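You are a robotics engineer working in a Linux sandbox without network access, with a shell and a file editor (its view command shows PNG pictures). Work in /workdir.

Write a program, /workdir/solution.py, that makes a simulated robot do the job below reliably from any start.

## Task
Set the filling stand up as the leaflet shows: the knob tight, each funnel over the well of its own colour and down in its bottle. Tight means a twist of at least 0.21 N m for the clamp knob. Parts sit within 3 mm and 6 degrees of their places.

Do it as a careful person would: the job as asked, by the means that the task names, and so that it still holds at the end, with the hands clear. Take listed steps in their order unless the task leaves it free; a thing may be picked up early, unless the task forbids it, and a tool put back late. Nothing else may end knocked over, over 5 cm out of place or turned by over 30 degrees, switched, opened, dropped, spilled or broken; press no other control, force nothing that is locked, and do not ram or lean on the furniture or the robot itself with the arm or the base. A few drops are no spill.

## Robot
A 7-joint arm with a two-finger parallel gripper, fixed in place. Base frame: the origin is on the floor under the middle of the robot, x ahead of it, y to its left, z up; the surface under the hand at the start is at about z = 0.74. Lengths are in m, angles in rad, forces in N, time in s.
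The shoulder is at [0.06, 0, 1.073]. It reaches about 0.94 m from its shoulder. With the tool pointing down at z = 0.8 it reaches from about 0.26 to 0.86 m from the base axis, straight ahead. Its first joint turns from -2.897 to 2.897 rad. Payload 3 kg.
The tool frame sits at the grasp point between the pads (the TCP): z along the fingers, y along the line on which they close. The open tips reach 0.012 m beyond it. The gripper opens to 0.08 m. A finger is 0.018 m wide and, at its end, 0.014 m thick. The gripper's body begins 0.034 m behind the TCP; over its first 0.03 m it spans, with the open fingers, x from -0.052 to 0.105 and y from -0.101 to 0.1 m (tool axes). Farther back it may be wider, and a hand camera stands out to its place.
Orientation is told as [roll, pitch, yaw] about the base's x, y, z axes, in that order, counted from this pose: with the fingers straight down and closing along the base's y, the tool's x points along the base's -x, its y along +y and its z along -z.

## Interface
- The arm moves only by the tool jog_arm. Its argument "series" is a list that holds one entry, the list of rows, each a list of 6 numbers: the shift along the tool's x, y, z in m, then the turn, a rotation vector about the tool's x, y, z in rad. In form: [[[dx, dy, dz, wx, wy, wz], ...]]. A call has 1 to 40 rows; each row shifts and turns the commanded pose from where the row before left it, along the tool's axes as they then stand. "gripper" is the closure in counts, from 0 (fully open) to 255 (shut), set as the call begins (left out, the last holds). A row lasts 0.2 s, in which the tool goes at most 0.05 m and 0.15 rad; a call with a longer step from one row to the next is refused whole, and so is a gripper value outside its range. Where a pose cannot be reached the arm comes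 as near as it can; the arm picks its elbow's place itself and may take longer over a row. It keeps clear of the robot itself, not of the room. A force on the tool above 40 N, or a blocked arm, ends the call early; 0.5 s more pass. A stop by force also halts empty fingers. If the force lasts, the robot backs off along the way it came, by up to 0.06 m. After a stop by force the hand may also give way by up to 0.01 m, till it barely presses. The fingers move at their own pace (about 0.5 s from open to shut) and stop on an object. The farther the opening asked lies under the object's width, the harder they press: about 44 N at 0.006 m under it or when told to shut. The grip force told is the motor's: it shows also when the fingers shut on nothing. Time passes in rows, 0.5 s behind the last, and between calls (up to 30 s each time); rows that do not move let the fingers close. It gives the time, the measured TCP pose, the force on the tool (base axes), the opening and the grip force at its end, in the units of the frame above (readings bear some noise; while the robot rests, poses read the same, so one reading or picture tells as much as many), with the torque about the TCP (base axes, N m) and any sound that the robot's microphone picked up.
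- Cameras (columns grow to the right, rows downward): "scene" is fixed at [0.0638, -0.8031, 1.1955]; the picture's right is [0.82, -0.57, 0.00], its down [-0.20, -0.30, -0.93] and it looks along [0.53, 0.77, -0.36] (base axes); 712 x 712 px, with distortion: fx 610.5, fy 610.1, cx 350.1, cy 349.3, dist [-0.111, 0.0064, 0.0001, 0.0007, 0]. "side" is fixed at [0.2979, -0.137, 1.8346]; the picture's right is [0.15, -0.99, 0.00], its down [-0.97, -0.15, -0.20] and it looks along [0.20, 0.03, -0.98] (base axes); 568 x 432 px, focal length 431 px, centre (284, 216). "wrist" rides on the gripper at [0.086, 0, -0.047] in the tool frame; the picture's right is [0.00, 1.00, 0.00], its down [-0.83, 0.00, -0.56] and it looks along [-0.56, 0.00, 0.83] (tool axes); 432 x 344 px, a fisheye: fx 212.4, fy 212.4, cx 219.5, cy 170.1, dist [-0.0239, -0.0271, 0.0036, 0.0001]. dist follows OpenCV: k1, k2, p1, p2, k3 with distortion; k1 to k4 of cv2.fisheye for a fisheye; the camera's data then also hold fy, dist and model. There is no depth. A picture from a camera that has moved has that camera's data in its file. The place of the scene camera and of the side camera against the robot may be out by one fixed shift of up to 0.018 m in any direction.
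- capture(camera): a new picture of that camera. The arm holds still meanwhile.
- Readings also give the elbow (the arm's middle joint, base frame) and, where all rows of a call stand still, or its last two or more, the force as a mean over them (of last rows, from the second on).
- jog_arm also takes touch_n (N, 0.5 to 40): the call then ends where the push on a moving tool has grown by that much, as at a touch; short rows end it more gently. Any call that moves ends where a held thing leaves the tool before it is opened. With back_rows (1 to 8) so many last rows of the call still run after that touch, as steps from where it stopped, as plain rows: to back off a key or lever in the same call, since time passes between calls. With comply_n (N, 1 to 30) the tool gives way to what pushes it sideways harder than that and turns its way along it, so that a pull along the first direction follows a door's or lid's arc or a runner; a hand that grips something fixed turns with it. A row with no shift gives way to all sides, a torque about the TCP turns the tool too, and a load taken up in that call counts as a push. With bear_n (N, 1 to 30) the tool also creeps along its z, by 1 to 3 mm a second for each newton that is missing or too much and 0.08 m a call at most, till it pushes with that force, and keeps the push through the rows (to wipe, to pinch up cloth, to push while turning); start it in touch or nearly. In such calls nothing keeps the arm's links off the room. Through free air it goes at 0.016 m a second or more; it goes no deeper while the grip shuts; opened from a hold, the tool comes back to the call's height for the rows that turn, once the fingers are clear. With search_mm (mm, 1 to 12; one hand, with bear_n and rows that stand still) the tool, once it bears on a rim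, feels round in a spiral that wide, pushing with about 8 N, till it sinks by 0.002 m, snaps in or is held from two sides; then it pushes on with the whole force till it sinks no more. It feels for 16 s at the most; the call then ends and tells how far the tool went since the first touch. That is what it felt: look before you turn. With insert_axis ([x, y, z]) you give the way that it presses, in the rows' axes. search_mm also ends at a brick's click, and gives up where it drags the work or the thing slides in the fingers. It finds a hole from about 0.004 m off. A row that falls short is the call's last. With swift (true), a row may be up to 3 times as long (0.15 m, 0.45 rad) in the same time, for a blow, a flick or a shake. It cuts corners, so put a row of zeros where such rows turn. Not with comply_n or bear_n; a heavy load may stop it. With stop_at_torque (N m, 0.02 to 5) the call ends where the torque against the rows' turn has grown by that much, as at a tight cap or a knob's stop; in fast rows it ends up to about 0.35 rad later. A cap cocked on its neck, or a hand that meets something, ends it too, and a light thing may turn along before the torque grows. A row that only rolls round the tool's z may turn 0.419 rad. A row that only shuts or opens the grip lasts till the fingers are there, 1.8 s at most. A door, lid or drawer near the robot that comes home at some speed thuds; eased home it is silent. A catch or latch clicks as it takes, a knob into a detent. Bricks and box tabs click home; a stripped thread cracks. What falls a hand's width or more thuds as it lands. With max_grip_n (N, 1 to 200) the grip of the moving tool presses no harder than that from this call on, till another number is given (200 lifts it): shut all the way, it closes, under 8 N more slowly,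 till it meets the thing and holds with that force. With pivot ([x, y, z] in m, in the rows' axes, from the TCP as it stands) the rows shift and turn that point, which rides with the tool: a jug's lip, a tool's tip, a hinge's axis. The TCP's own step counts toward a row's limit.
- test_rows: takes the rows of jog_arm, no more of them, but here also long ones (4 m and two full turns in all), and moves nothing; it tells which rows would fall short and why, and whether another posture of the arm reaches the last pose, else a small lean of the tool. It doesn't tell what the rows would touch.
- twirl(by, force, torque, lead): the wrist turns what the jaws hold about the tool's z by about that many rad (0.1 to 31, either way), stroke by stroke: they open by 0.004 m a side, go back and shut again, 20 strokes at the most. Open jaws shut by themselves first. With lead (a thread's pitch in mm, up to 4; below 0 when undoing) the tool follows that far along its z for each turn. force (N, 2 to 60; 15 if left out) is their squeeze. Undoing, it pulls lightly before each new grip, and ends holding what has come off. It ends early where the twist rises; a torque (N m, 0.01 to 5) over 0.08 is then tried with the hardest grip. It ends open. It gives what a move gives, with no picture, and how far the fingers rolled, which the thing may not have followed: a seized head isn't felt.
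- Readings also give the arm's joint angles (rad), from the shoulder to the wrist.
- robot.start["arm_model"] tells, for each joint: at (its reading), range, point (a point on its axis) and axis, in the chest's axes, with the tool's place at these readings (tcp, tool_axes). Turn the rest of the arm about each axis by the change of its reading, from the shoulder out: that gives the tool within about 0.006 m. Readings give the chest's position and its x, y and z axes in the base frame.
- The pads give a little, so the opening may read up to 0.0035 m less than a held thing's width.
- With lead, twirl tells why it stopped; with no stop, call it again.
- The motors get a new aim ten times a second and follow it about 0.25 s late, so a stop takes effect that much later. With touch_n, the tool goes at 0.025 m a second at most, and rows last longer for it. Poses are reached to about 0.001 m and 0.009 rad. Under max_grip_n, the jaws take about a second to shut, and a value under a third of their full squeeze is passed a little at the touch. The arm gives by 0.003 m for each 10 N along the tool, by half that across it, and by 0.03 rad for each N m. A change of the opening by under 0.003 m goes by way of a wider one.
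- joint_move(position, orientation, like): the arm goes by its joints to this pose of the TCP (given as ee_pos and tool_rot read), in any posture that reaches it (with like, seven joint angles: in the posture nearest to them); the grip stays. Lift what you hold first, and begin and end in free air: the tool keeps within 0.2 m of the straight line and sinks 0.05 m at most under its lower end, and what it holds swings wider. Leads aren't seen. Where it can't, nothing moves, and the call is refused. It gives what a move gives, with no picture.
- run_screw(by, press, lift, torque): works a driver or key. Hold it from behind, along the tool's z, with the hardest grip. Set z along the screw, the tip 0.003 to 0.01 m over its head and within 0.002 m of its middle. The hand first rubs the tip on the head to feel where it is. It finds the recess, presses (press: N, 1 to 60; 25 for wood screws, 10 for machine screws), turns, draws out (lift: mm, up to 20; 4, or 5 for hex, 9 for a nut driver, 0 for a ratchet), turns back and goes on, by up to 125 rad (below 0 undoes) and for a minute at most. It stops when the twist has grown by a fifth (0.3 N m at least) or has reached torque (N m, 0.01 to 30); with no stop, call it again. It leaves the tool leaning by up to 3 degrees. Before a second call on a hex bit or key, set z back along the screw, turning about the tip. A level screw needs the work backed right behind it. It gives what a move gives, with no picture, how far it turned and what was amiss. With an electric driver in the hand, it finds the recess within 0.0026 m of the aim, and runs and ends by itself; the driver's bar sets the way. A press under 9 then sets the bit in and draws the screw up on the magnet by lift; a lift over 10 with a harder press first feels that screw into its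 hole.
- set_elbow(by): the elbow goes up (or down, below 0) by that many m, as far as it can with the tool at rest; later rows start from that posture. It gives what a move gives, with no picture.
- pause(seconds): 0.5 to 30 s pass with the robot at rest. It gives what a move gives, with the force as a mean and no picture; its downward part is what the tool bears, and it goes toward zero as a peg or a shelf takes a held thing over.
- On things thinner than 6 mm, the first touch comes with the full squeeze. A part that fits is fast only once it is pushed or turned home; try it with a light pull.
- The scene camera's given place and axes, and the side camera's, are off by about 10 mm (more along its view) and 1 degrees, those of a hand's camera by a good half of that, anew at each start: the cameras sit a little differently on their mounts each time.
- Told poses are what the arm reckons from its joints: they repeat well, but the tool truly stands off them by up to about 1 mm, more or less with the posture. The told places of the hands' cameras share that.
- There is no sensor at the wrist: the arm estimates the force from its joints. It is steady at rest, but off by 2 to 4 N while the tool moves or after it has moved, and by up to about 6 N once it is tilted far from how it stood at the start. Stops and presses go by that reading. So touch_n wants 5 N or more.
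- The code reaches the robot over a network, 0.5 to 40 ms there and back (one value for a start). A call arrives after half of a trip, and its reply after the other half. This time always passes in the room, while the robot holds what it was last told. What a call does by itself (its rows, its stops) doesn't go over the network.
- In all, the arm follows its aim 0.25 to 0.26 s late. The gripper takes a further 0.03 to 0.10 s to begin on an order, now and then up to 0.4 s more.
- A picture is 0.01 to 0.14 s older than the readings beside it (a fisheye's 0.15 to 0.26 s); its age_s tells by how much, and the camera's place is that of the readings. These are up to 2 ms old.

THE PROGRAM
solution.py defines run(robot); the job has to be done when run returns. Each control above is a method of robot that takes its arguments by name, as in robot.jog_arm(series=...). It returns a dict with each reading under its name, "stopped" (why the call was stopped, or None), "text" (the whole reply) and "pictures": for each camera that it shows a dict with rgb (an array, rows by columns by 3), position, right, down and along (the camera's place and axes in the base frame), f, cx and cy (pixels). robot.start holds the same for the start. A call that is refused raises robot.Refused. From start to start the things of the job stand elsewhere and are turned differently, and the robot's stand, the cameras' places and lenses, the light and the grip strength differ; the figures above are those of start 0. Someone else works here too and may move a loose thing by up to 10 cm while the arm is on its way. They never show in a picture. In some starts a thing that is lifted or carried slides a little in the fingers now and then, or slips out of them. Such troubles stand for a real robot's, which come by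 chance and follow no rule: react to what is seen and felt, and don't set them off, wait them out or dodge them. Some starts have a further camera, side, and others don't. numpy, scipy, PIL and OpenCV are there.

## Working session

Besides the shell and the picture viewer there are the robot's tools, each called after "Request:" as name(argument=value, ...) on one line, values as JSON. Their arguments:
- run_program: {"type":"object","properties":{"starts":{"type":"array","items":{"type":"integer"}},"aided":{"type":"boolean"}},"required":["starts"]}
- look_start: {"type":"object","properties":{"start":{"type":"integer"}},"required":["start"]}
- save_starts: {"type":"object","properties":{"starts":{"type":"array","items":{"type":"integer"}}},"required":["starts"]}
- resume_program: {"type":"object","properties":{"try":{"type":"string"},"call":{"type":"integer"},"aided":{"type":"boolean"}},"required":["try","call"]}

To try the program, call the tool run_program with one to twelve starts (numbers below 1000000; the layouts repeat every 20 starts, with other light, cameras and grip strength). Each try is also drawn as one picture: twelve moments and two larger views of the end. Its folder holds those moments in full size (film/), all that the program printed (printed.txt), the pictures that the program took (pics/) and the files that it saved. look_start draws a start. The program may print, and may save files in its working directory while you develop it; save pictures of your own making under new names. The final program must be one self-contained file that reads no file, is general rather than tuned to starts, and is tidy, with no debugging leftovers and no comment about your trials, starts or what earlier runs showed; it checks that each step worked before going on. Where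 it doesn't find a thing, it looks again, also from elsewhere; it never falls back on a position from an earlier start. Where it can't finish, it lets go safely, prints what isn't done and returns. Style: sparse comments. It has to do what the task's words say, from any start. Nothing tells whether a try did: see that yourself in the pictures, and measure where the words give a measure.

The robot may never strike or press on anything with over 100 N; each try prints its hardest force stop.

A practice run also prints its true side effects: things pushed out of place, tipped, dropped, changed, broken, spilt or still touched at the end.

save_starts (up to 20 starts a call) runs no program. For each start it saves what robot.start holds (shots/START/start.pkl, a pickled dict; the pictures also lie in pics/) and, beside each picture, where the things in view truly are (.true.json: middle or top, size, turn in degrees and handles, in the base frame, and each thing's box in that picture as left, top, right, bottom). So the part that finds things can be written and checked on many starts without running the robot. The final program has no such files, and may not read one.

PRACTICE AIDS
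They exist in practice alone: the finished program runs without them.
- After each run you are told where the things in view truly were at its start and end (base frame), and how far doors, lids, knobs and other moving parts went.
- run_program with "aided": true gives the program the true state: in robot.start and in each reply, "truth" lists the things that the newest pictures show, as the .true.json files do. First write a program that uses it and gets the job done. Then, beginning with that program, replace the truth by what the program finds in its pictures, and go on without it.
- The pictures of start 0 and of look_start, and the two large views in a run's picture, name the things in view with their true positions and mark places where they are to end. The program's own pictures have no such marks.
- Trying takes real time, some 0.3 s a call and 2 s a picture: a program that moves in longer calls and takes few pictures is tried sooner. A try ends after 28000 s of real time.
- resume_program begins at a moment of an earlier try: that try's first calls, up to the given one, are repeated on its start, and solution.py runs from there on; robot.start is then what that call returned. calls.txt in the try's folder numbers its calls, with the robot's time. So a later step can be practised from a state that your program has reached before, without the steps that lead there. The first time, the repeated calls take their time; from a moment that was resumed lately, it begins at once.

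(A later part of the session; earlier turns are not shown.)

```bash
cd /workdir && cat src/a_base.py src/b_view.py src/c_shape.py src/d_models.py
```

```text
import contextlib
import copy

import cv2
import numpy as np
from scipy import ndimage
from scipy.spatial.transform import Rotation

UP = np.array([0.0, 0.0, 1.0])
TOOL_DOWN = np.diag([-1.0, 1.0, -1.0])
TABLE_LEVEL = 0.74


def norm(v):
    return np.linalg.norm(v, axis=-1)


def unit(v):
    v = np.asarray(v, float)
    return v / np.maximum(norm(v), 1e-12)[..., None]


def rot(vec):
    return Rotation.from_rotvec(vec).as_matrix()


def rotvec(R):
    return Rotation.from_matrix(R).as_rotvec()


def rot_z(a):
    return rot(np.multiply.outer(a, UP))


def wrap(a, period=2 * np.pi):
    return (a + period / 2) % period - period / 2


def frame(R=None, p=(0, 0, 0)):
    R = np.eye(3) if R is None else np.asarray(R, float)
    p = np.asarray(p, float)
    T = np.zeros(np.broadcast_shapes(R.shape[:-2], p.shape[:-1]) + (4, 4))
    T[..., :3, :3], T[..., :3, 3], T[..., 3, 3] = R, p, 1
    return T


def inv(T):
    Rt = np.swapaxes(T[..., :3, :3], -1, -2)
    return frame(Rt, -(Rt @ T[..., :3, 3:])[..., 0])


def apply(T, P):
    return P @ np.swapaxes(T[..., :3, :3], -1, -2) + T[..., None, :3, 3]


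def shifted(T, d):
    T = T.copy()
    T[..., :3, 3] += d
    return T


def turn_between(a, b):
    axis = np.cross(a, b)
    if norm(axis) < 1e-9:
        return np.eye(3)
    return rot(unit(axis) * np.arctan2(norm(axis), np.dot(a, b)))


def axis_frame(axis, p):
    return frame(turn_between(UP, unit(axis)), p)


def blend(A, B, s):
    s = np.asarray(s, float)
    w = rotvec(A[:3, :3].T @ B[:3, :3])
    return frame(A[:3, :3] @ rot(np.multiply.outer(s, w)), A[:3, 3] + np.multiply.outer(s, B[:3, 3] - A[:3, 3]))


def gap(A, B):
    return norm(A[:3, 3] - B[:3, 3]), norm(rotvec(A[:3, :3].T @ B[:3, :3]))


class Kinematics:
    def __init__(self, start):
        m = start["arm_model"]
        chest = frame(np.array(start["chest axes"]).T, start["chest position"])
        self.q0 = np.array(m["at"])
        self.lo, self.hi = np.array(m["range"]).T
        self.point = apply(chest, np.array(m["point"]))
        self.axis = unit(np.array(m["axis"]) @ chest[:3, :3].T)
        self.tool = chest @ frame(rot(rotvec(np.array(m["tool_axes"]).T)), m["tcp"])
        self.skew = np.array([np.cross(a, np.eye(3)).T for a in self.axis])
        self.shoulder = self.point[0]

    def chain(self, q):
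        d = np.asarray(q) - self.q0
        T, out = np.eye(4), []
        for i, K in enumerate(self.skew):
            s, c = np.sin(d[..., i, None, None]), np.cos(d[..., i, None, None])
            R = np.eye(3) + s * K + (1 - c) * (K @ K)
            T = T @ frame(R, self.point[i] - R @ self.point[i])
            out.append(T)
        return out

    def fk(self, q):
        return self.chain(q)[-1] @ self.tool

    def jacobian(self, q):
        chain = self.chain(q)
        T = chain[-1] @ self.tool
        cols = []
        for C, p, a in zip(chain, self.point, self.axis):
            w = C[..., :3, :3] @ a
            arm = T[..., :3, 3] - C[..., :3, :3] @ p - C[..., :3, 3]
            cols.append(np.concatenate([np.cross(w, arm), 0.25 * w], -1))
        return T, np.stack(cols, -1)

    def ik(self, T, q, margin=0.05, steps=40):
        q = np.array(np.broadcast_to(q, (len(T), 7)))
        lo, hi = self.lo + margin, self.hi - margin
        live, ok = np.arange(len(T)), np.zeros(len(T), bool)
        for _ in range(steps):
            now, J = self.jacobian(q[live])
            w = rotvec(T[live, :3, :3] @ np.swapaxes(now[:, :3, :3], 1, 2))
            e = np.concatenate([T[live, :3, 3] - now[:, :3, 3], 0.25 * w], 1)
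            done = norm(e) < 3e-4
            ok[live[done]] = True
            live, J, e = live[~done], J[~done], e[~done]
            if not len(live):
                break
            damp = (1e-4 + 0.05 * norm(e) ** 2)[:, None, None] * np.eye(6)
            for _ in range(2):
                Jt = np.swapaxes(J, 1, 2)
                dq = (Jt @ np.linalg.solve(J @ Jt + damp, e[..., None]))[..., 0]
                stuck = ((q[live] <= lo) & (dq < 0)) | ((q[live] >= hi) & (dq > 0))
                J = J * ~stuck[:, None]
            dq /= np.maximum(1, np.abs(dq).max(1) / 0.5)[:, None]
            q[live] = np.clip(q[live] + dq, lo, hi)
        return q, ok


class View:
    """One picture with its camera; `mount` is the correction of the camera's told pose."""

    def __init__(self, pic, mount=None):
        self.rgb = np.asarray(pic["rgb"])
        self.h, self.w = self.rgb.shape[:2]
        axes = np.array([pic["right"], pic["down"], pic["along"]], float).T
        self.told = frame(rot(rotvec(axes)), pic["position"])
        self.f = np.array([pic["f"], pic.get("fy", pic["f"])], float)
        self.c = np.array([pic["cx"], pic["cy"]], float)
        self.fisheye = pic.get("model") == "fisheye"
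        self.k = np.zeros(5)
        dist = np.ravel(pic.get("dist", []))
        self.k[:len(dist)] = dist[:5]
        self.remount(np.eye(4) if mount is None else mount)

    def remount(self, mount):
        self.pose = self.told @ mount
        self.eye = self.pose[:3, 3]

    def lens(self, X):
        k, z = self.k, X[..., 2]
        if self.fisheye:
            r = np.maximum(np.hypot(X[..., 0], X[..., 1]), 1e-9)
            t = np.arctan2(r, z)
            ahead = t < 1.2
            t2 = np.minimum(t, 1.3) ** 2
            xy = X[..., :2] * (t * (1 + t2 * (k[0] + t2 * (k[1] + t2 * (k[2] + t2 * k[3])))) / r)[..., None]
        else:
            x, y = np.moveaxis(X[..., :2] / np.maximum(z, 1e-6)[..., None], -1, 0)
            r2 = np.minimum(x * x + y * y, 1.6)
            ahead = (z > 0) & (r2 < 1.6)
            s = 1 + r2 * (k[0] + r2 * (k[1] + r2 * k[4]))
            xy = np.stack([x * s + 2 * k[2] * x * y + k[3] * (r2 + 2 * x * x),
                           y * s + 2 * k[3] * x * y + k[2] * (r2 + 2 * y * y)], -1)
        return np.where(ahead[..., None], xy * self.f + self.c, -1e4)

    def project(self, P):
        return self.lens((P - self.eye) @ self.pose[:3, :3])

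    def rays(self, uv):
        uv = np.asarray(uv, float)
        xy = (uv - self.c) / self.f
        if self.fisheye:
            r = np.maximum(norm(xy), 1e-9)
            grid = np.linspace(0, 1.3, 400)
            t = np.interp(r, grid * (1 + sum(self.k[i] * grid ** (2 * i + 2) for i in range(4))), grid)
            d = np.concatenate([xy * (np.sin(t) / r)[..., None], np.cos(t)[..., None]], -1)
        else:
            d = np.concatenate([xy, np.ones_like(xy[..., :1])], -1)
            for _ in range(8):
                d[..., :2] += np.clip((uv - self.lens(d)) / self.f, -0.2, 0.2)
        return unit(d) @ self.pose[:3, :3].T

    def on_level(self, uv, z):
        d = self.rays(uv)
        return self.eye + d * ((z - self.eye[2]) / np.minimum(d[..., 2], -1e-3))[..., None]


def segment(a, b, step):
    a, b = np.array(a, float), np.array(b, float)
    n = int(norm(b - a) / step + 0.7) or 1
    s = (np.arange(n)[:, None] + 0.5) / n
    return a + s * (b - a), np.tile(unit(b - a), (n, 1))


def circle(r, z, step, x=0.0):
    n = max(10, int(round(2 * np.pi * r / step)))
    a = 2 * np.pi * (np.arange(n) + 0.5) / n
    c, s = np.cos(a), np.sin(a)
    return np.c_[x + r * c, r * s, np.full(n, z)], np.c_[-s, c, np.zeros(n)]


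def join(curves):
    curves = list(curves) + [(np.zeros((0, 3)),) * 2]
    return tuple(np.concatenate(c) for c in zip(*curves))


class Block:
    """A box, with round holes (x, radius) along its z."""

    def __init__(self, size, at, turn=(0, 0, 0), holes=(), step=0.004):
        self.hi = np.array(size) / 2
        self.lo, self.pose, self.holes, self.step = -self.hi, frame(rot(turn), at), holes, step
        curves = []
        for k in range(3):
            for signs in ((1, 1, 1), (1, 1, -1), (1, -1, 1), (1, -1, -1)):
                a = np.roll(signs, k) * self.hi
                curves.append(segment(a, a - 2 * self.hi * np.eye(3)[k], step))
        curves += [circle(r, z, step / 2, x) for x, r in holes for z in (self.lo[2], self.hi[2])]
        self.creases = join(curves)

    def sdf(self, P):
        q = np.abs(P) - self.hi
        d = norm(np.maximum(q, 0)) + np.minimum(q.max(-1), 0)
        for x, r in self.holes:
            d = np.maximum(d, r - np.hypot(P[..., 0] - x, P[..., 1]))
        return d

    def edges(self, eye):
        return self.creases

    def skin(self, step):
        ticks = [np.linspace(-h, h, int(np.ceil(2 * h / step)) + 1) for h in self.hi]
        P = np.stack(np.meshgrid(*ticks), -1).reshape(-1, 3)
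        return P[np.abs(self.sdf(P)) < 1e-6]


class Lathe:
    """A turned solid: outer and inner profiles (r, z, sharp) in mm, each from the foot up."""

    CELL, PAD = 0.0004, 0.02

    def __init__(self, outer, inner=(), at=(0, 0, 0), step=0.003):
        nodes = np.array(list(outer) + list(inner)[::-1], float)
        self.outer, self.pose, self.step = nodes[:len(outer), :2] / 1000, frame(None, at), step
        self.creases = join(circle(r / 1000, z / 1000, step) for r, z, sharp in nodes if sharp)
        poly = nodes[:, :2] / 1000
        if not inner:
            poly = np.vstack([poly, poly[::-1] * [-1, 1]])
        self.radius = poly[:, 0].max()
        self.lo = np.array([-self.radius, -self.radius, poly[:, 1].min()])
        self.hi = np.array([self.radius, self.radius, poly[:, 1].max()])
        self.corner = np.array([self.radius + self.PAD, self.hi[2] + self.PAD])
        G = np.stack(np.meshgrid(np.arange(0, self.corner[0] + self.CELL, self.CELL),
                                 np.arange(self.lo[2] - self.PAD, self.corner[1] + self.CELL, self.CELL),
                                 indexing="ij"), -1)
        d, inside = np.inf, False
        for a, b in zip(poly, np.roll(poly, -1, 0)):
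            e = b - a + 1e-12
            s = np.clip((G - a) @ e / (e @ e), 0, 1)
            d = np.minimum(d, norm(G - a - s[..., None] * e))
            inside ^= ((a[1] > G[..., 1]) != (b[1] > G[..., 1])) & (G[..., 0] < a[0] + (G[..., 1] - a[1]) * e[0] / e[1])
        self.table = np.where(inside, -d, d)

    def sdf(self, P):
        r, z = np.hypot(P[..., 0], P[..., 1]), P[..., 2]
        rc, zc = np.minimum(r, self.corner[0]), np.clip(z, self.lo[2] - self.PAD, self.corner[1])
        i, j = (rc / self.CELL + 0.5).astype(int), ((zc - self.lo[2] + self.PAD) / self.CELL + 0.5).astype(int)
        return self.table[i, j] + np.hypot(r - rc, z - zc)

    def edges(self, eye):
        return join([self.creases, self.sides(eye)])

    def sides(self, eye):
        curves, far, way = [], np.hypot(*eye[:2]), np.arctan2(eye[1], eye[0])
        for (r0, z0), (r1, z1) in zip(self.outer, self.outer[1:]):
            if z1 - z0 < 0.002:
                continue
            c = (r0 + (r1 - r0) * (eye[2] - z0) / (z1 - z0)) / max(far, 1e-6)
            for sign in (-1, 1) if abs(c) < 1 else ():
                a = way + sign * np.arccos(c)
                u = np.array([np.cos(a), np.sin(a), 0])
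                curves.append(segment(r0 * u + z0 * UP, r1 * u + z1 * UP, self.step))
        return join(curves)

    def skin(self, step):
        along = np.r_[0, np.cumsum(norm(np.diff(self.outer, axis=0)))]
        s = np.linspace(0, along[-1], int(np.ceil(along[-1] / step)) + 1)
        return join(circle(r, z, step) for r, z in zip(*(np.interp(s, along, c) for c in self.outer.T)))[0]


class Glass(Lathe):
    """A clear turned solid. Only its contour shows."""

    def __init__(self, outer):
        super().__init__(outer)
        slopes = np.diff(self.outer, axis=0)
        faces = np.vstack([(0, -1), slopes[:, ::-1] * [1, -1], (0, 1)])
        rings = []
        for (r, z), (a, b), (c, d) in zip(self.outer, faces, faces[1:]):
            P, D = circle(r, z, self.step)
            out = np.cross(D, UP)
            rings += [(P, D, a * out + b * UP, c * out + d * UP)] * int(a * d > b * c)
        self.rings = [np.concatenate(column) for column in zip(*rings)]

    def edges(self, eye):
        P, D, below, above = self.rings
        below, above = (((eye - P) * n).sum(1) > 0 for n in (below, above))
        turning = below != above
        return join([(P[turning], D[turning]), self.sides(eye)])


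class Shape:
    def __init__(self, *parts):
        self.parts, self.clear = parts, isinstance(parts[0], Glass)
        self.inverse = [inv(p.pose) for p in parts]
        corners = np.concatenate([apply(p.pose, np.where(np.indices((2, 2, 2)).reshape(3, -1).T, p.lo, p.hi))
                                  for p in parts])
        self.lo, self.hi = corners.min(0), corners.max(0)
        self.middle, self.reach = (self.lo + self.hi) / 2, norm(self.hi - self.lo) / 2

    def sdf(self, P):
        return np.min([p.sdf(apply(I, P)) for p, I in zip(self.parts, self.inverse)], 0)

    def skin(self, step):
        return np.concatenate([apply(p.pose, p.skin(step)) for p in self.parts])

    def hides(self, eye, P, slack=-0.0005):
        hidden = np.zeros(len(P), bool)
        if self.clear:
            return hidden
        for part, I in zip(self.parts, self.inverse):
            Q = apply(I, P)
            ray = apply(I, eye[None]) - Q + 1e-12
            a, b = (part.lo - slack - Q) / ray, (part.hi + slack - Q) / ray
            t0, t1 = np.maximum(np.minimum(a, b).max(1), 0), np.minimum(np.maximum(a, b).min(1), 1)
            k = np.flatnonzero((t1 > t0) & ~hidden)
            if len(k):
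                t = t0[k, None] + (t1 - t0)[k, None] * np.linspace(0.01, 0.99, 28)
                hidden[k] = part.sdf(Q[k, None] + t[..., None] * ray[k, None]).min(1) < slack
        return hidden

    def edges(self, eye):
        curves = []
        for part, I in zip(self.parts, self.inverse):
            P, D = part.edges(apply(I, eye[None])[0])
            curves.append((apply(part.pose, P), D @ part.pose[:3, :3].T))
        P, D = join(curves)
        keep = ~self.hides(eye, P)
        return P[keep], D[keep]


class Body:
    def __init__(self, name, shape, pose, score=0.0, tint=0.0):
        self.name, self.shape, self.pose, self.score, self.tint = name, shape, pose, score, tint

    @property
    def middle(self):
        return apply(self.pose, self.shape.middle[None])[0]

    def at(self, pose, score=None):
        return Body(self.name, self.shape, pose, self.score if score is None else score, self.tint)

    def sdf(self, P):
        return self.shape.sdf(apply(inv(self.pose), P))

    def hides(self, eye, P, slack=-0.0005):
        I = inv(self.pose)
        return self.shape.hides(apply(I, eye[None])[0], apply(I, P), slack)


def tube(inner, outer, foot, top, x, y=0.0):
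    return Lathe([(outer, foot, 1), (outer, top, 1)], [(inner, foot, 1), (inner, top, 1)], (x, y, 0))


def peg(radius, foot, top, x):
    return Lathe([(radius, foot, 0), (radius, top, 1)], at=(x, 0, 0), step=0.002)


def hand_shape(opening):
    parts = [Block((0.042, 0.206, 0.08), (0, 0, -0.074))]
    for s in (-1, 1):
        parts += [Block((0.018, 0.014, 0.021), (0, s * (opening / 2 + 0.007), 0.0015)),
                  Block((0.021, 0.022, 0.03), (0, s * (opening / 2 + 0.016), -0.02))]
    return Shape(*parts)


WELL_X, PLATE, POST, STUD, BOARD = 0.068, 0.012, 0.186, 0.211, 0.008
STAND = Shape(Block((0.21, 0.124, PLATE), (0, 0, PLATE / 2)),
              Block((0.049, 0.0155, POST - PLATE), (0, 0, (POST + PLATE) / 2), step=0.003),
              tube(26.2, 30.2, 12, 30, -WELL_X), tube(26.2, 30.2, 12, 30, WELL_X),
              peg(3.6, 186, 211, 0), peg(2.6, 186, 197, -0.017), peg(2.6, 186, 197, 0.017))
BRIDGE = Shape(Block((0.196, 0.052, 0.01), (0, 0, 0.005),
                     holes=[(-WELL_X, 0.02), (WELL_X, 0.02), (0, 0.004), (-0.017, 0.003), (0.017, 0.003)]))
BOTTLE = Shape(Glass([(21.7, 0, 1), (24.5, 5, 0), (24.5, 108.5, 0), (18.9, 121.3, 0), (12.9, 128, 0), (12.9, 154, 1)]))
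# Between the fingers, the glass shows a slimmer contour.
HELD_BOTTLE = Shape(Glass([(20.5, 0, 1), (23.3, 5, 0), (23.1, 105, 0), (22.2, 113, 0), (18.4, 121.3, 0), (12.5, 128, 0),
                           (12.5, 154, 1)]))
FUNNEL = Shape(Lathe([(4.5, 0, 1), (5.4, 28.5, 0), (18.6, 44.4, 0), (18.6, 54, 0), (28.9, 54, 1), (28.9, 80, 1)],
                     [(3, 0, 0), (4, 31, 0), (16.6, 46, 0), (16.6, 53.8, 1), (25.8, 58.7, 1), (25.8, 80, 1)]))
CUP = Shape(Lathe([(18, 0, 0), (24.8, 6, 0), (24.8, 19, 0), (29.2, 19, 0), (29.2, 20.3, 1), (27.2, 20.3, 0), (27.2, 33.3, 1)],
                  [(0, 0, 0), (0, 3, 0), (22, 3, 0), (23.8, 33.3, 1)]))
KNOB = Shape(Lathe([(7.3, 0, 1), (7.3, 6, 0), (15.9, 6, 1), (15.9, 18, 1)], [(3.7, 0, 1), (3.7, 18, 1)], step=0.002))
RING_BOARD = Shape(Block((0.22, 0.24, BOARD), (0, 0, BOARD / 2), step=0.008),
                   tube(27.6, 31, 8, 22, -0.0543, 0.049), tube(27.6, 31, 8, 22, 0.0543, 0.049),
                   Block((0.008, 0.06, 0.012), (-0.036, -0.075, 0.014)),
                   Block((0.008, 0.06, 0.012), (0.036, -0.075, 0.014)))
TUBE_BOARD = Shape(Block((0.22, 0.24, BOARD), (0, 0, BOARD / 2), step=0.008),
                   tube(20.2, 24.3, 8, 64, -0.055, 0.0795), tube(20.2, 24.3, 8, 64, 0.055, 0.0795))
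LEAN, SHEET = np.radians(30), 0.305
LEAFLET = Shape(Block((0.42, 0.003, SHEET), (0, 0.0015 + SHEET / 2 * np.sin(LEAN), SHEET / 2 * np.cos(LEAN)),
                      (-LEAN, 0, 0), step=0.012))
```

```bash
cd /workdir && cat src/e_fit.py src/f_calib.py src/g_scan.py
```

```text
def sample(image, uv, mode=cv2.INTER_LINEAR):
    flat = np.asarray(uv, np.float32).reshape(-1, 2)
    n = len(flat)
    maps = np.resize(flat, (n // 1024 + 1, 1024, 2)) if n else np.zeros((1, 1, 2), np.float32)
    out = cv2.remap(image, maps, None, mode, borderMode=cv2.BORDER_CONSTANT)
    return out.reshape((-1,) + image.shape[2:])[:n].reshape(uv.shape[:-1] + image.shape[2:])


def blur(image, sigma):
    return cv2.GaussianBlur(image, (0, 0), sigma)


def gradient(image):
    return [cv2.Sobel(image, cv2.CV_32F, 1 - k, k, scale=1 / 8) for k in (0, 1)]


def probe(n):
    """What an edge with the normal n looks like in a picture's field."""
    return np.stack([n[..., 0] ** 2 - n[..., 1] ** 2, 2 * n[..., 0] * n[..., 1]], -1)


class Picture(View):
    """A view made ready for finding edges; `hand` is the gripper as it stood."""

    def __init__(self, pic, mount, hand):
        super().__init__(pic, mount)
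        self.hand, self.fields = hand, {}
        self.log = blur(np.log(self.rgb.astype(np.float32) + 25), 0.6)
        y, x = np.mgrid[:self.h, :self.w]
        lit = (x > 2) & (y > 2) & (x < self.w - 3) & (y < self.h - 3)
        if self.fisheye:
            lit &= np.hypot(x - self.c[0], y - self.c[1]) < self.f[0] - 4
        self.lit = self.free = lit.astype(np.uint8)
        self.grain = float(np.sqrt(np.median(sum(g * g for g in gradient(self.log)).mean(2)[lit])))

    def contrast(self):
        """Edge direction as a doubled-angle vector, near unit length on a plain edge."""
        gx, gy = gradient(self.log)
        flow = blur(np.dstack([(gx * gx - gy * gy).mean(2), (2 * gx * gy).mean(2), (gx * gx + gy * gy).mean(2)]), 0.7)
        return flow[..., :2] / (flow[..., 2:] + (2 * self.grain + 0.006) ** 2)

    def shimmer(self):
        """The same for the faint, thin edges of glass, measured against the texture around them."""
        tones = np.dstack([self.log.mean(2), 2.5 * (self.log[..., 2] - self.log[..., 0])])
        gx, gy = (g - 0.8 * blur(g, 2) for g in gradient(tones))
        energy = (gx * gx + gy * gy).sum(2) + 1e-7
        flow = np.dstack([(gx * gx - gy * gy).sum(2), (2 * gx * gy).sum(2)])
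        flow /= (energy + 4 * np.exp(blur(np.log(energy), 6)) + 100 * energy * blur(energy, 1))[..., None]
        return 2.5 * (flow - 0.9 * blur(flow, 3.5))

    def spots(self, bright):
        """For each pixel, how far off the nearest white highlight is, or the nearest dark dot on grey."""
        if (bright, "spots") not in self.fields:
            if bright:
                white = blur(self.rgb.min(2).astype(np.float32), 0.6)
                marked = white > np.maximum(cv2.morphologyEx(white, cv2.MORPH_OPEN, np.ones((17, 17))) + 55, 160)
            else:
                ring = (np.abs(np.hypot(*np.mgrid[-4:5, -4:5]) - 4) < 0.5).astype(np.uint8)
                grey = self.log.mean(2)
                marked = (cv2.erode(grey, ring) > grey + 0.12) & (blur(np.ptp(self.log, axis=2), 2) < 0.27)
            marked = marked * cv2.erode(self.free, np.ones((3, 3)))
            self.fields[bright, "spots"] = np.minimum(cv2.distanceTransform(1 - marked, cv2.DIST_L2, 3), 500)
        return self.fields[bright, "spots"]

    def field(self, clear, sigma=0):
        if (clear, sigma) not in self.fields:
            self.fields[clear, sigma] = blur(self.field(clear), sigma) if sigma else \
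                ((self.shimmer() if clear else self.contrast()) * self.free[..., None]).astype(np.float32)
        return self.fields[clear, sigma]

    def fresh(self, hand=None):
        """A copy on which things that are already explained can be blotted out."""
        twin = copy.copy(self)
        twin.hand, twin.free, twin.fields = hand or self.hand, self.lit.copy(), {}
        twin.cover(twin.hand)
        return twin

    def cover(self, body):
        uv = np.stack(np.meshgrid(np.arange(1, self.w + 1, 3), np.arange(1, self.h + 1, 3)), -1)
        far = self.eye + self.rays(uv).reshape(-1, 3) * (norm(body.middle - self.eye) + body.shape.reach)
        hidden = body.hides(self.eye, far, 0.002).reshape(uv.shape[:2]).astype(np.uint8)
        self.free[cv2.dilate(np.kron(hidden, np.ones((3, 3), np.uint8)), np.ones((3, 3)))[:self.h, :self.w] > 0] = 0
        self.fields = {}

    def wipe(self, body, others=()):
        P, D = self.outline(body, others)
        ends = np.stack([self.project(P + s * D) for s in (-0.0045, 0.0045)], 1)
        cv2.polylines(self.free, np.round(ends[(ends > -100).all((1, 2))]).astype(np.int32), False, 0, 4)
        self.fields = {}

    def canvas(self, clear):
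        """The field with even streaks taken out, and beside it where it can be trusted."""
        if (clear, "canvas") not in self.fields:
            free, flow = self.free.astype(np.float32)[..., None], self.field(clear)
            self.fields[clear, "canvas"] = blur(np.dstack([flow - 0.7 * blur(flow, 5) * free, free]), 0.8)
        return self.fields[clear, "canvas"]

    def sees(self, P, others=()):
        seen = sample(self.lit, self.project(P), cv2.INTER_NEAREST) > 0
        for body, slack in [(self.hand, 0.002)] + [(b, 0.001) for b in others]:
            k = np.flatnonzero(seen)
            if len(k):
                seen[k] = ~body.hides(self.eye, P[k], slack)
        return seen

    def outline(self, body, others=()):
        P, D = body.shape.edges(apply(inv(body.pose), self.eye[None])[0])
        P, D = apply(body.pose, P), D @ body.pose[:3, :3].T
        keep = self.sees(P, others) & (norm(np.cross(D, unit(P - self.eye))) > 0.3)
        return P[keep], D[keep]

    def across(self, P, D):
        uv = self.project(P)
        t = unit(self.project(P + 0.0003 * D) - uv)
        return uv, t[..., ::-1] * [-1, 1]

    def response(self, P, D, clear=False, sigma=0):
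        uv, n = self.across(P, D)
        return (sample(self.field(clear, sigma), uv) * probe(n)).sum(-1)

    def nearest_edge(self, uv, n, spread, clear):
        s = np.arange(-8, 8.01, 0.5)
        along = n[:, None, None, ::-1] * [-1, 1] * np.array([-1.2, 0, 1.2])[:, None]
        line = uv[:, None, None] + s[:, None, None] * n[:, None, None] + along
        if clear:
            g, noise = np.maximum((sample(self.field(True), line).mean(2) * probe(n)[:, None]).sum(2), 0), 0.5
        else:
            g = (np.gradient(sample(self.log, line, cv2.INTER_CUBIC).mean(2), 0.5, axis=1) ** 2).mean(2)
            g, noise = np.sqrt(g), 2 * self.grain + 0.01
        g = np.sqrt(ndimage.gaussian_filter1d(g * g, 0.6, axis=1))
        a, b, c = g[:, :-2], g[:, 1:-1], g[:, 2:]
        strength = b * b / (b * b + noise ** 2) * ((b > a) & (b >= c))
        at = s[1:-1] + 0.25 * (a - c) / np.minimum(a - 2 * b + c, -1e-9) * (strength > 0)
        k = np.argmax(strength * b ** 0.3 * np.exp(-0.5 * (at / spread) ** 2), 1)
        rows = np.arange(len(uv))
        return at[rows, k], strength[rows, k] * sample(self.free, uv, cv2.INTER_NEAREST)


def nudge(pose, pivot, twist):
    """The pose turned about `pivot` and shifted, by twists (shift, rotation vector) in the base axes."""
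    R = rot(twist[..., 3:])
    return frame(R, pivot - R @ pivot + twist[..., :3]) @ pose


def freedom(shift, turn=(0, 0, 0), axes=np.eye(3)):
    """The twists by which a pose is uncertain, one row for each way."""
    rows = [np.r_[s * a, 0, 0, 0] for s, a in zip(shift, axes.T) if s]
    return np.array(rows + [np.r_[0, 0, 0, t * a] for t, a in zip(turn, axes.T) if t]).reshape(-1, 6)


def support(body, views, others=()):
    """How well the pictures bear the body's outline out, from about 0 to 1."""
    total, count = 0.0, 30.0
    for v in views:
        P, D = v.outline(body, others)
        if len(P):
            pixels = 0.003 * v.f[0] / max(norm(body.middle - v.eye), 0.2)
            total += pixels * v.response(P, D, body.shape.clear).sum()
            count += pixels * (0.3 + 0.7 * sample(v.free, v.project(P), cv2.INTER_NEAREST)).sum()
    return total / count


def shown(body, views, others=()):
    """The share of the body's outline that the pictures can show."""
    whole = sum(len(body.shape.edges(apply(inv(body.pose), v.eye[None])[0])[0]) for v in views)
    return sum(len(v.outline(body, others)[0]) for v in views) / (whole + 1)


def search(body, views, ways, others=(), tries=400, rounds=5, points=260):
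    """Random search, narrowing round by round, for the pose whose outline lies on edges."""
    rng = np.random.default_rng(0)
    mean, cov, pivot = np.zeros(len(ways)), np.eye(len(ways)), body.middle
    best = body
    for turn in range(rounds):
        x = rng.multivariate_normal(mean, cov, tries * (2 if turn == 0 else 1))
        x[0] = mean
        moves = nudge(np.eye(4), pivot, x @ ways)
        back = moves @ body.pose @ inv(best.pose)
        curves = [(v,) + v.outline(best, others) for v in views]
        stride = max(1, sum(len(c[1]) for c in curves) // points)
        score = -0.003 * (x * x).sum(1)
        total = max(1, sum(len(c[1][::stride]) for c in curves))
        spread = np.sqrt(np.diag(cov)) @ np.abs(ways)
        for v, P, D in curves:
            if len(P):
                pixels = (spread[:3].max() + 0.5 * spread[3:].max() * body.shape.reach) * v.f[0] / norm(pivot - v.eye)
                sigma = 2.0 if pixels > 7 else 1.0 if pixels > 2.5 else 0
                turned = D[::stride] @ np.swapaxes(back[:, :3, :3], 1, 2)
                score += v.response(apply(back, P[::stride]), turned, body.shape.clear, sigma).sum(1) / total
        order = np.argsort(-score)[:tries // 16]
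        mean = x[order[0]] if turn < 2 else x[order[:8]].mean(0)
        d = x[order] - mean
        cov = 0.7 * d.T @ d / len(d) + 0.08 * cov
        best = body.at(nudge(body.pose, pivot, mean @ ways))
    return best


def pull(body, view, ways, others, spread):
    """Normal equations for the steps along the ways that bring the outline onto the nearest edges."""
    P, D = view.outline(body, others)
    if len(P) < 5:
        return np.zeros((len(ways), len(ways) + 1))
    uv, n = view.across(P, D)
    off, strength = view.nearest_edge(uv, n, spread, body.shape.clear)
    flow = ways[:, None, :3] + np.cross(ways[:, None, 3:], P - body.middle)
    J = ((view.project(P + 0.01 * flow) - uv) * n).sum(-1) / 0.01
    return J * strength / (1 + (off / (0.7 * spread)) ** 2) ** 2 @ np.c_[J.T, off]


def refine(body, views, ways, others=(), spreads=(2.5, 1.8, 1.2, 1.0, 0.8)):
    x, start, pivot = np.zeros(len(ways)), body.pose, body.middle
    for spread in spreads:
        N = 2 * np.c_[np.eye(len(ways)), -x] + sum(pull(body, v, ways, others, spread) for v in views)
        x = x + 1.2 * np.linalg.solve(N[:, :-1], N[:, -1])
        body = body.at(nudge(start, pivot, x @ ways))
    body.score = support(body, views, others)
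    return body


def fit(body, views, ways, others=(), **effort):
    return refine(search(body, views, ways, others, **effort), views, ways, others)


def match_views(views):
    """Rays (camera axes) of the features that two pictures share, with the pictures' numbers."""
    sift, found, rows = cv2.SIFT_create(1200, contrastThreshold=0.012, enable_precise_upscale=True), [], []
    for v in views:
        grey = cv2.resize(cv2.cvtColor(v.rgb, cv2.COLOR_RGB2GRAY), None, fx=1.5, fy=1.5, interpolation=cv2.INTER_CUBIC)
        keys, marks = sift.detectAndCompute(grey, cv2.resize(v.lit, grey.shape[::-1]))
        uv = (np.array([k.pt for k in keys]).reshape(-1, 2) + 0.5) / 1.5 - 0.5
        found.append((uv, np.sqrt(marks / marks.sum(1, keepdims=True)) if len(keys) > 10 else None))
    for i, j in zip(*np.triu_indices(len(views), 1)):
        (a, da), (b, db) = found[i], found[j]
        if da is None or db is None or not 0.04 < norm(views[i].eye - views[j].eye) < 0.6:
            continue
        d = np.sqrt(np.maximum(2 - 2 * da @ db.T, 0))
        k, two = d.argmin(1), np.partition(d, 1, axis=1)[:, :2]
        good = (two[:, 0] < 0.78 * two[:, 1]) & (d.argmin(0)[k] == np.arange(len(k))) & (norm(a - b[k]) > 4)
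        rays = [views[n].rays(uv[good]) @ views[n].pose[:3, :3] for n, uv in ((i, a), (j, b[k]))]
        rows.append(np.column_stack([np.full((good.sum(), 2), (i, j))] + rays))
    rows = np.concatenate(rows + [np.zeros((0, 8))])
    return rows[:, :2].astype(int).T, np.stack([rows[:, 2:5], rows[:, 5:]])


def calibrate(views):
    """The wrist camera's true place on its mount, from the way the pictures overlap, and the points in them."""
    pairs, rays = match_views(views)
    told = np.array([v.told for v in views])

    def cross(x):
        poses = (told @ frame(rot(x[3:]), x[:3]))[pairs]
        (a, b), (p, q) = (poses[..., :3, :3] @ rays[..., None])[..., 0], poses[..., :3, 3]
        na, nb, n = np.cross(q - p, a), np.cross(q - p, b), np.cross(a, b)
        miss = views[0].f[0] * (na * b).sum(1) / np.hypot(norm(na), norm(nb))
        depth = (nb * n).sum(1) / np.maximum((n * n).sum(1), 1e-9)
        return miss, p + depth[:, None] * a, (depth > 0.08) & (depth < 1.0) & (norm(n) > 0.1)

    x, prior = np.zeros(6), np.diag(1 / np.array([0.01, 0.01, 0.015, 0.015, 0.015, 0.015]) ** 2)
    for spread in (6, 5, 4, 3, 2, 1.5, 1, 1, 0.7, 0.5, 0.5, 0.5, 0.5):
        miss, points, near = cross(x)
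        J = np.stack([(cross(x + d)[0] - miss) / 1e-6 for d in 1e-6 * np.eye(6)], 1)
        w = near / (1 + (miss / spread) ** 2) ** 2 / spread ** 2
        H = J.T @ (w[:, None] * J) + prior
        x -= np.linalg.solve(H, J.T @ (w * miss) + prior @ x)
    return frame(rot(x[3:]), x[:3]), points[near & (np.abs(miss) < 0.8)]


def trim(mount, sightings):
    """Trims the mount, and the places of bodies whose heights are known, till their views agree."""
    slip, sway = freedom((0.003, 0.003, 0), (0, 0, 0.02)), ((0.002,) * 3, (0.003,) * 3)
    for spread in (3, 2.5, 2, 1.5, 1.2, 1, 1, 0.8):
        N = np.eye(6 + 3 * len(sightings), 7 + 3 * len(sightings))
        for i, (body, views) in enumerate(sightings):
            k = np.r_[:6, 6 + 3 * i:9 + 3 * i]
            for v in facing(views, body.middle, 10):
                own = freedom(*sway, v.pose[:3, :3])
                own[:, :3] += np.cross(own[:, 3:], body.middle - v.eye)
                N[np.ix_(k, np.r_[k, -1])] += pull(body, v, np.vstack([-own, slip]), (), spread)
        x = 1.3 * np.linalg.solve(N[:, :-1], N[:, -1])
        mount = mount @ nudge(np.eye(4), np.zeros(3), x[:6] @ freedom(*sway))
        for (body, views), step in zip(sightings, x[6:].reshape(-1, 3)):
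            body.pose = nudge(body.pose, body.middle, step @ slip)
            for v in views:
                v.remount(mount)
    return mount


def quadratic(xy):
    x, y = xy.T
    return np.array([np.ones_like(x), x, y, x * x, x * y, y * y])


class Tile:
    """A square of level shifts, over which the picture of a point is taken to move quadratically."""

    def __init__(self, half, cells):
        ticks = (np.arange(cells) + 0.5) * 2 / cells - 1
        knots, grid = (np.stack(np.meshgrid(t, t), -1).reshape(-1, 2) for t in (np.array([-0.85, 0, 0.85]), ticks))
        self.blend = (np.linalg.pinv(quadratic(knots)) @ quadratic(grid)).astype(np.float32)
        self.half, self.knots, self.shifts = half, *(np.c_[a * half, np.zeros(len(a))] for a in (knots, grid))

    def scan(self, body, views, points=64):
        total, count, eyes = 0.0, 0.0, inv(body.pose)
        for v in views:
            P, D = body.shape.edges(apply(eyes, v.eye[None])[0])
            k = np.linspace(0, len(P) - 1, points).astype(int)
            P, D = apply(body.pose, P[k]), D[k] @ body.pose[:3, :3].T
            uv, n = v.across(P[:, None] + self.knots, D[:, None])
            good = (uv > -1e3).all((1, 2)) & (norm(np.cross(D, unit(P - v.eye))) > 0.3)
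            if good.sum() > 4:
                terms = np.concatenate([uv, probe(n)], -1)[good].astype(np.float32)
                x, y, c, s = np.moveaxis(terms, -1, 0) @ self.blend
                f = cv2.remap(v.canvas(body.shape.clear), x, y, cv2.INTER_LINEAR)
                weight = 1 / norm(body.middle - v.eye) ** 2 / points
                total = total + weight * (f[..., 0] * c + f[..., 1] * s).sum(0)
                count = count + weight * f[..., 2].sum(0)
        nearest = max([1 / norm(body.middle - v.eye) ** 2 for v in views] + [1])
        return total / (count + 0.5 * nearest) * np.ones(len(self.shifts))


def facing(views, point, most):
    """The nearest views that show the point."""
    seen = [v for v in views if norm(point - v.eye) < 0.7 and norm(v.project(point) - v.c) < 0.95 * v.f[0]]
    return sorted(seen, key=lambda v: norm(point - v.eye) + 0.001 * norm(v.project(point) - v.c))[:most]


def candidates(bodies, views, centres, tile, most, eyes=5):
    """The best few places, apart from each other, for any of the bodies (given at the origin)."""
    rows = []
    for centre in centres:
        near = facing(views, centre + bodies[0].middle * UP, eyes)
        if near:
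            scores = np.array([tile.scan(b.at(shifted(b.pose, centre)), near) for b in bodies])
            best, which = scores.max(0), scores.argmax(0)
            rows += [(best[k], which[k], centre + tile.shifts[k]) for k in np.argsort(-best)[:40] if best[k] > 0.03]
    found = []
    for score, k, place in sorted(rows, key=lambda r: -r[0]):
        if len(found) < most and all(norm(place[:2] - f.middle[:2]) > 0.03 for f in found):
            found.append(Body(bodies[k].name, bodies[k].shape, shifted(bodies[k].pose, place), score))
    return found
```

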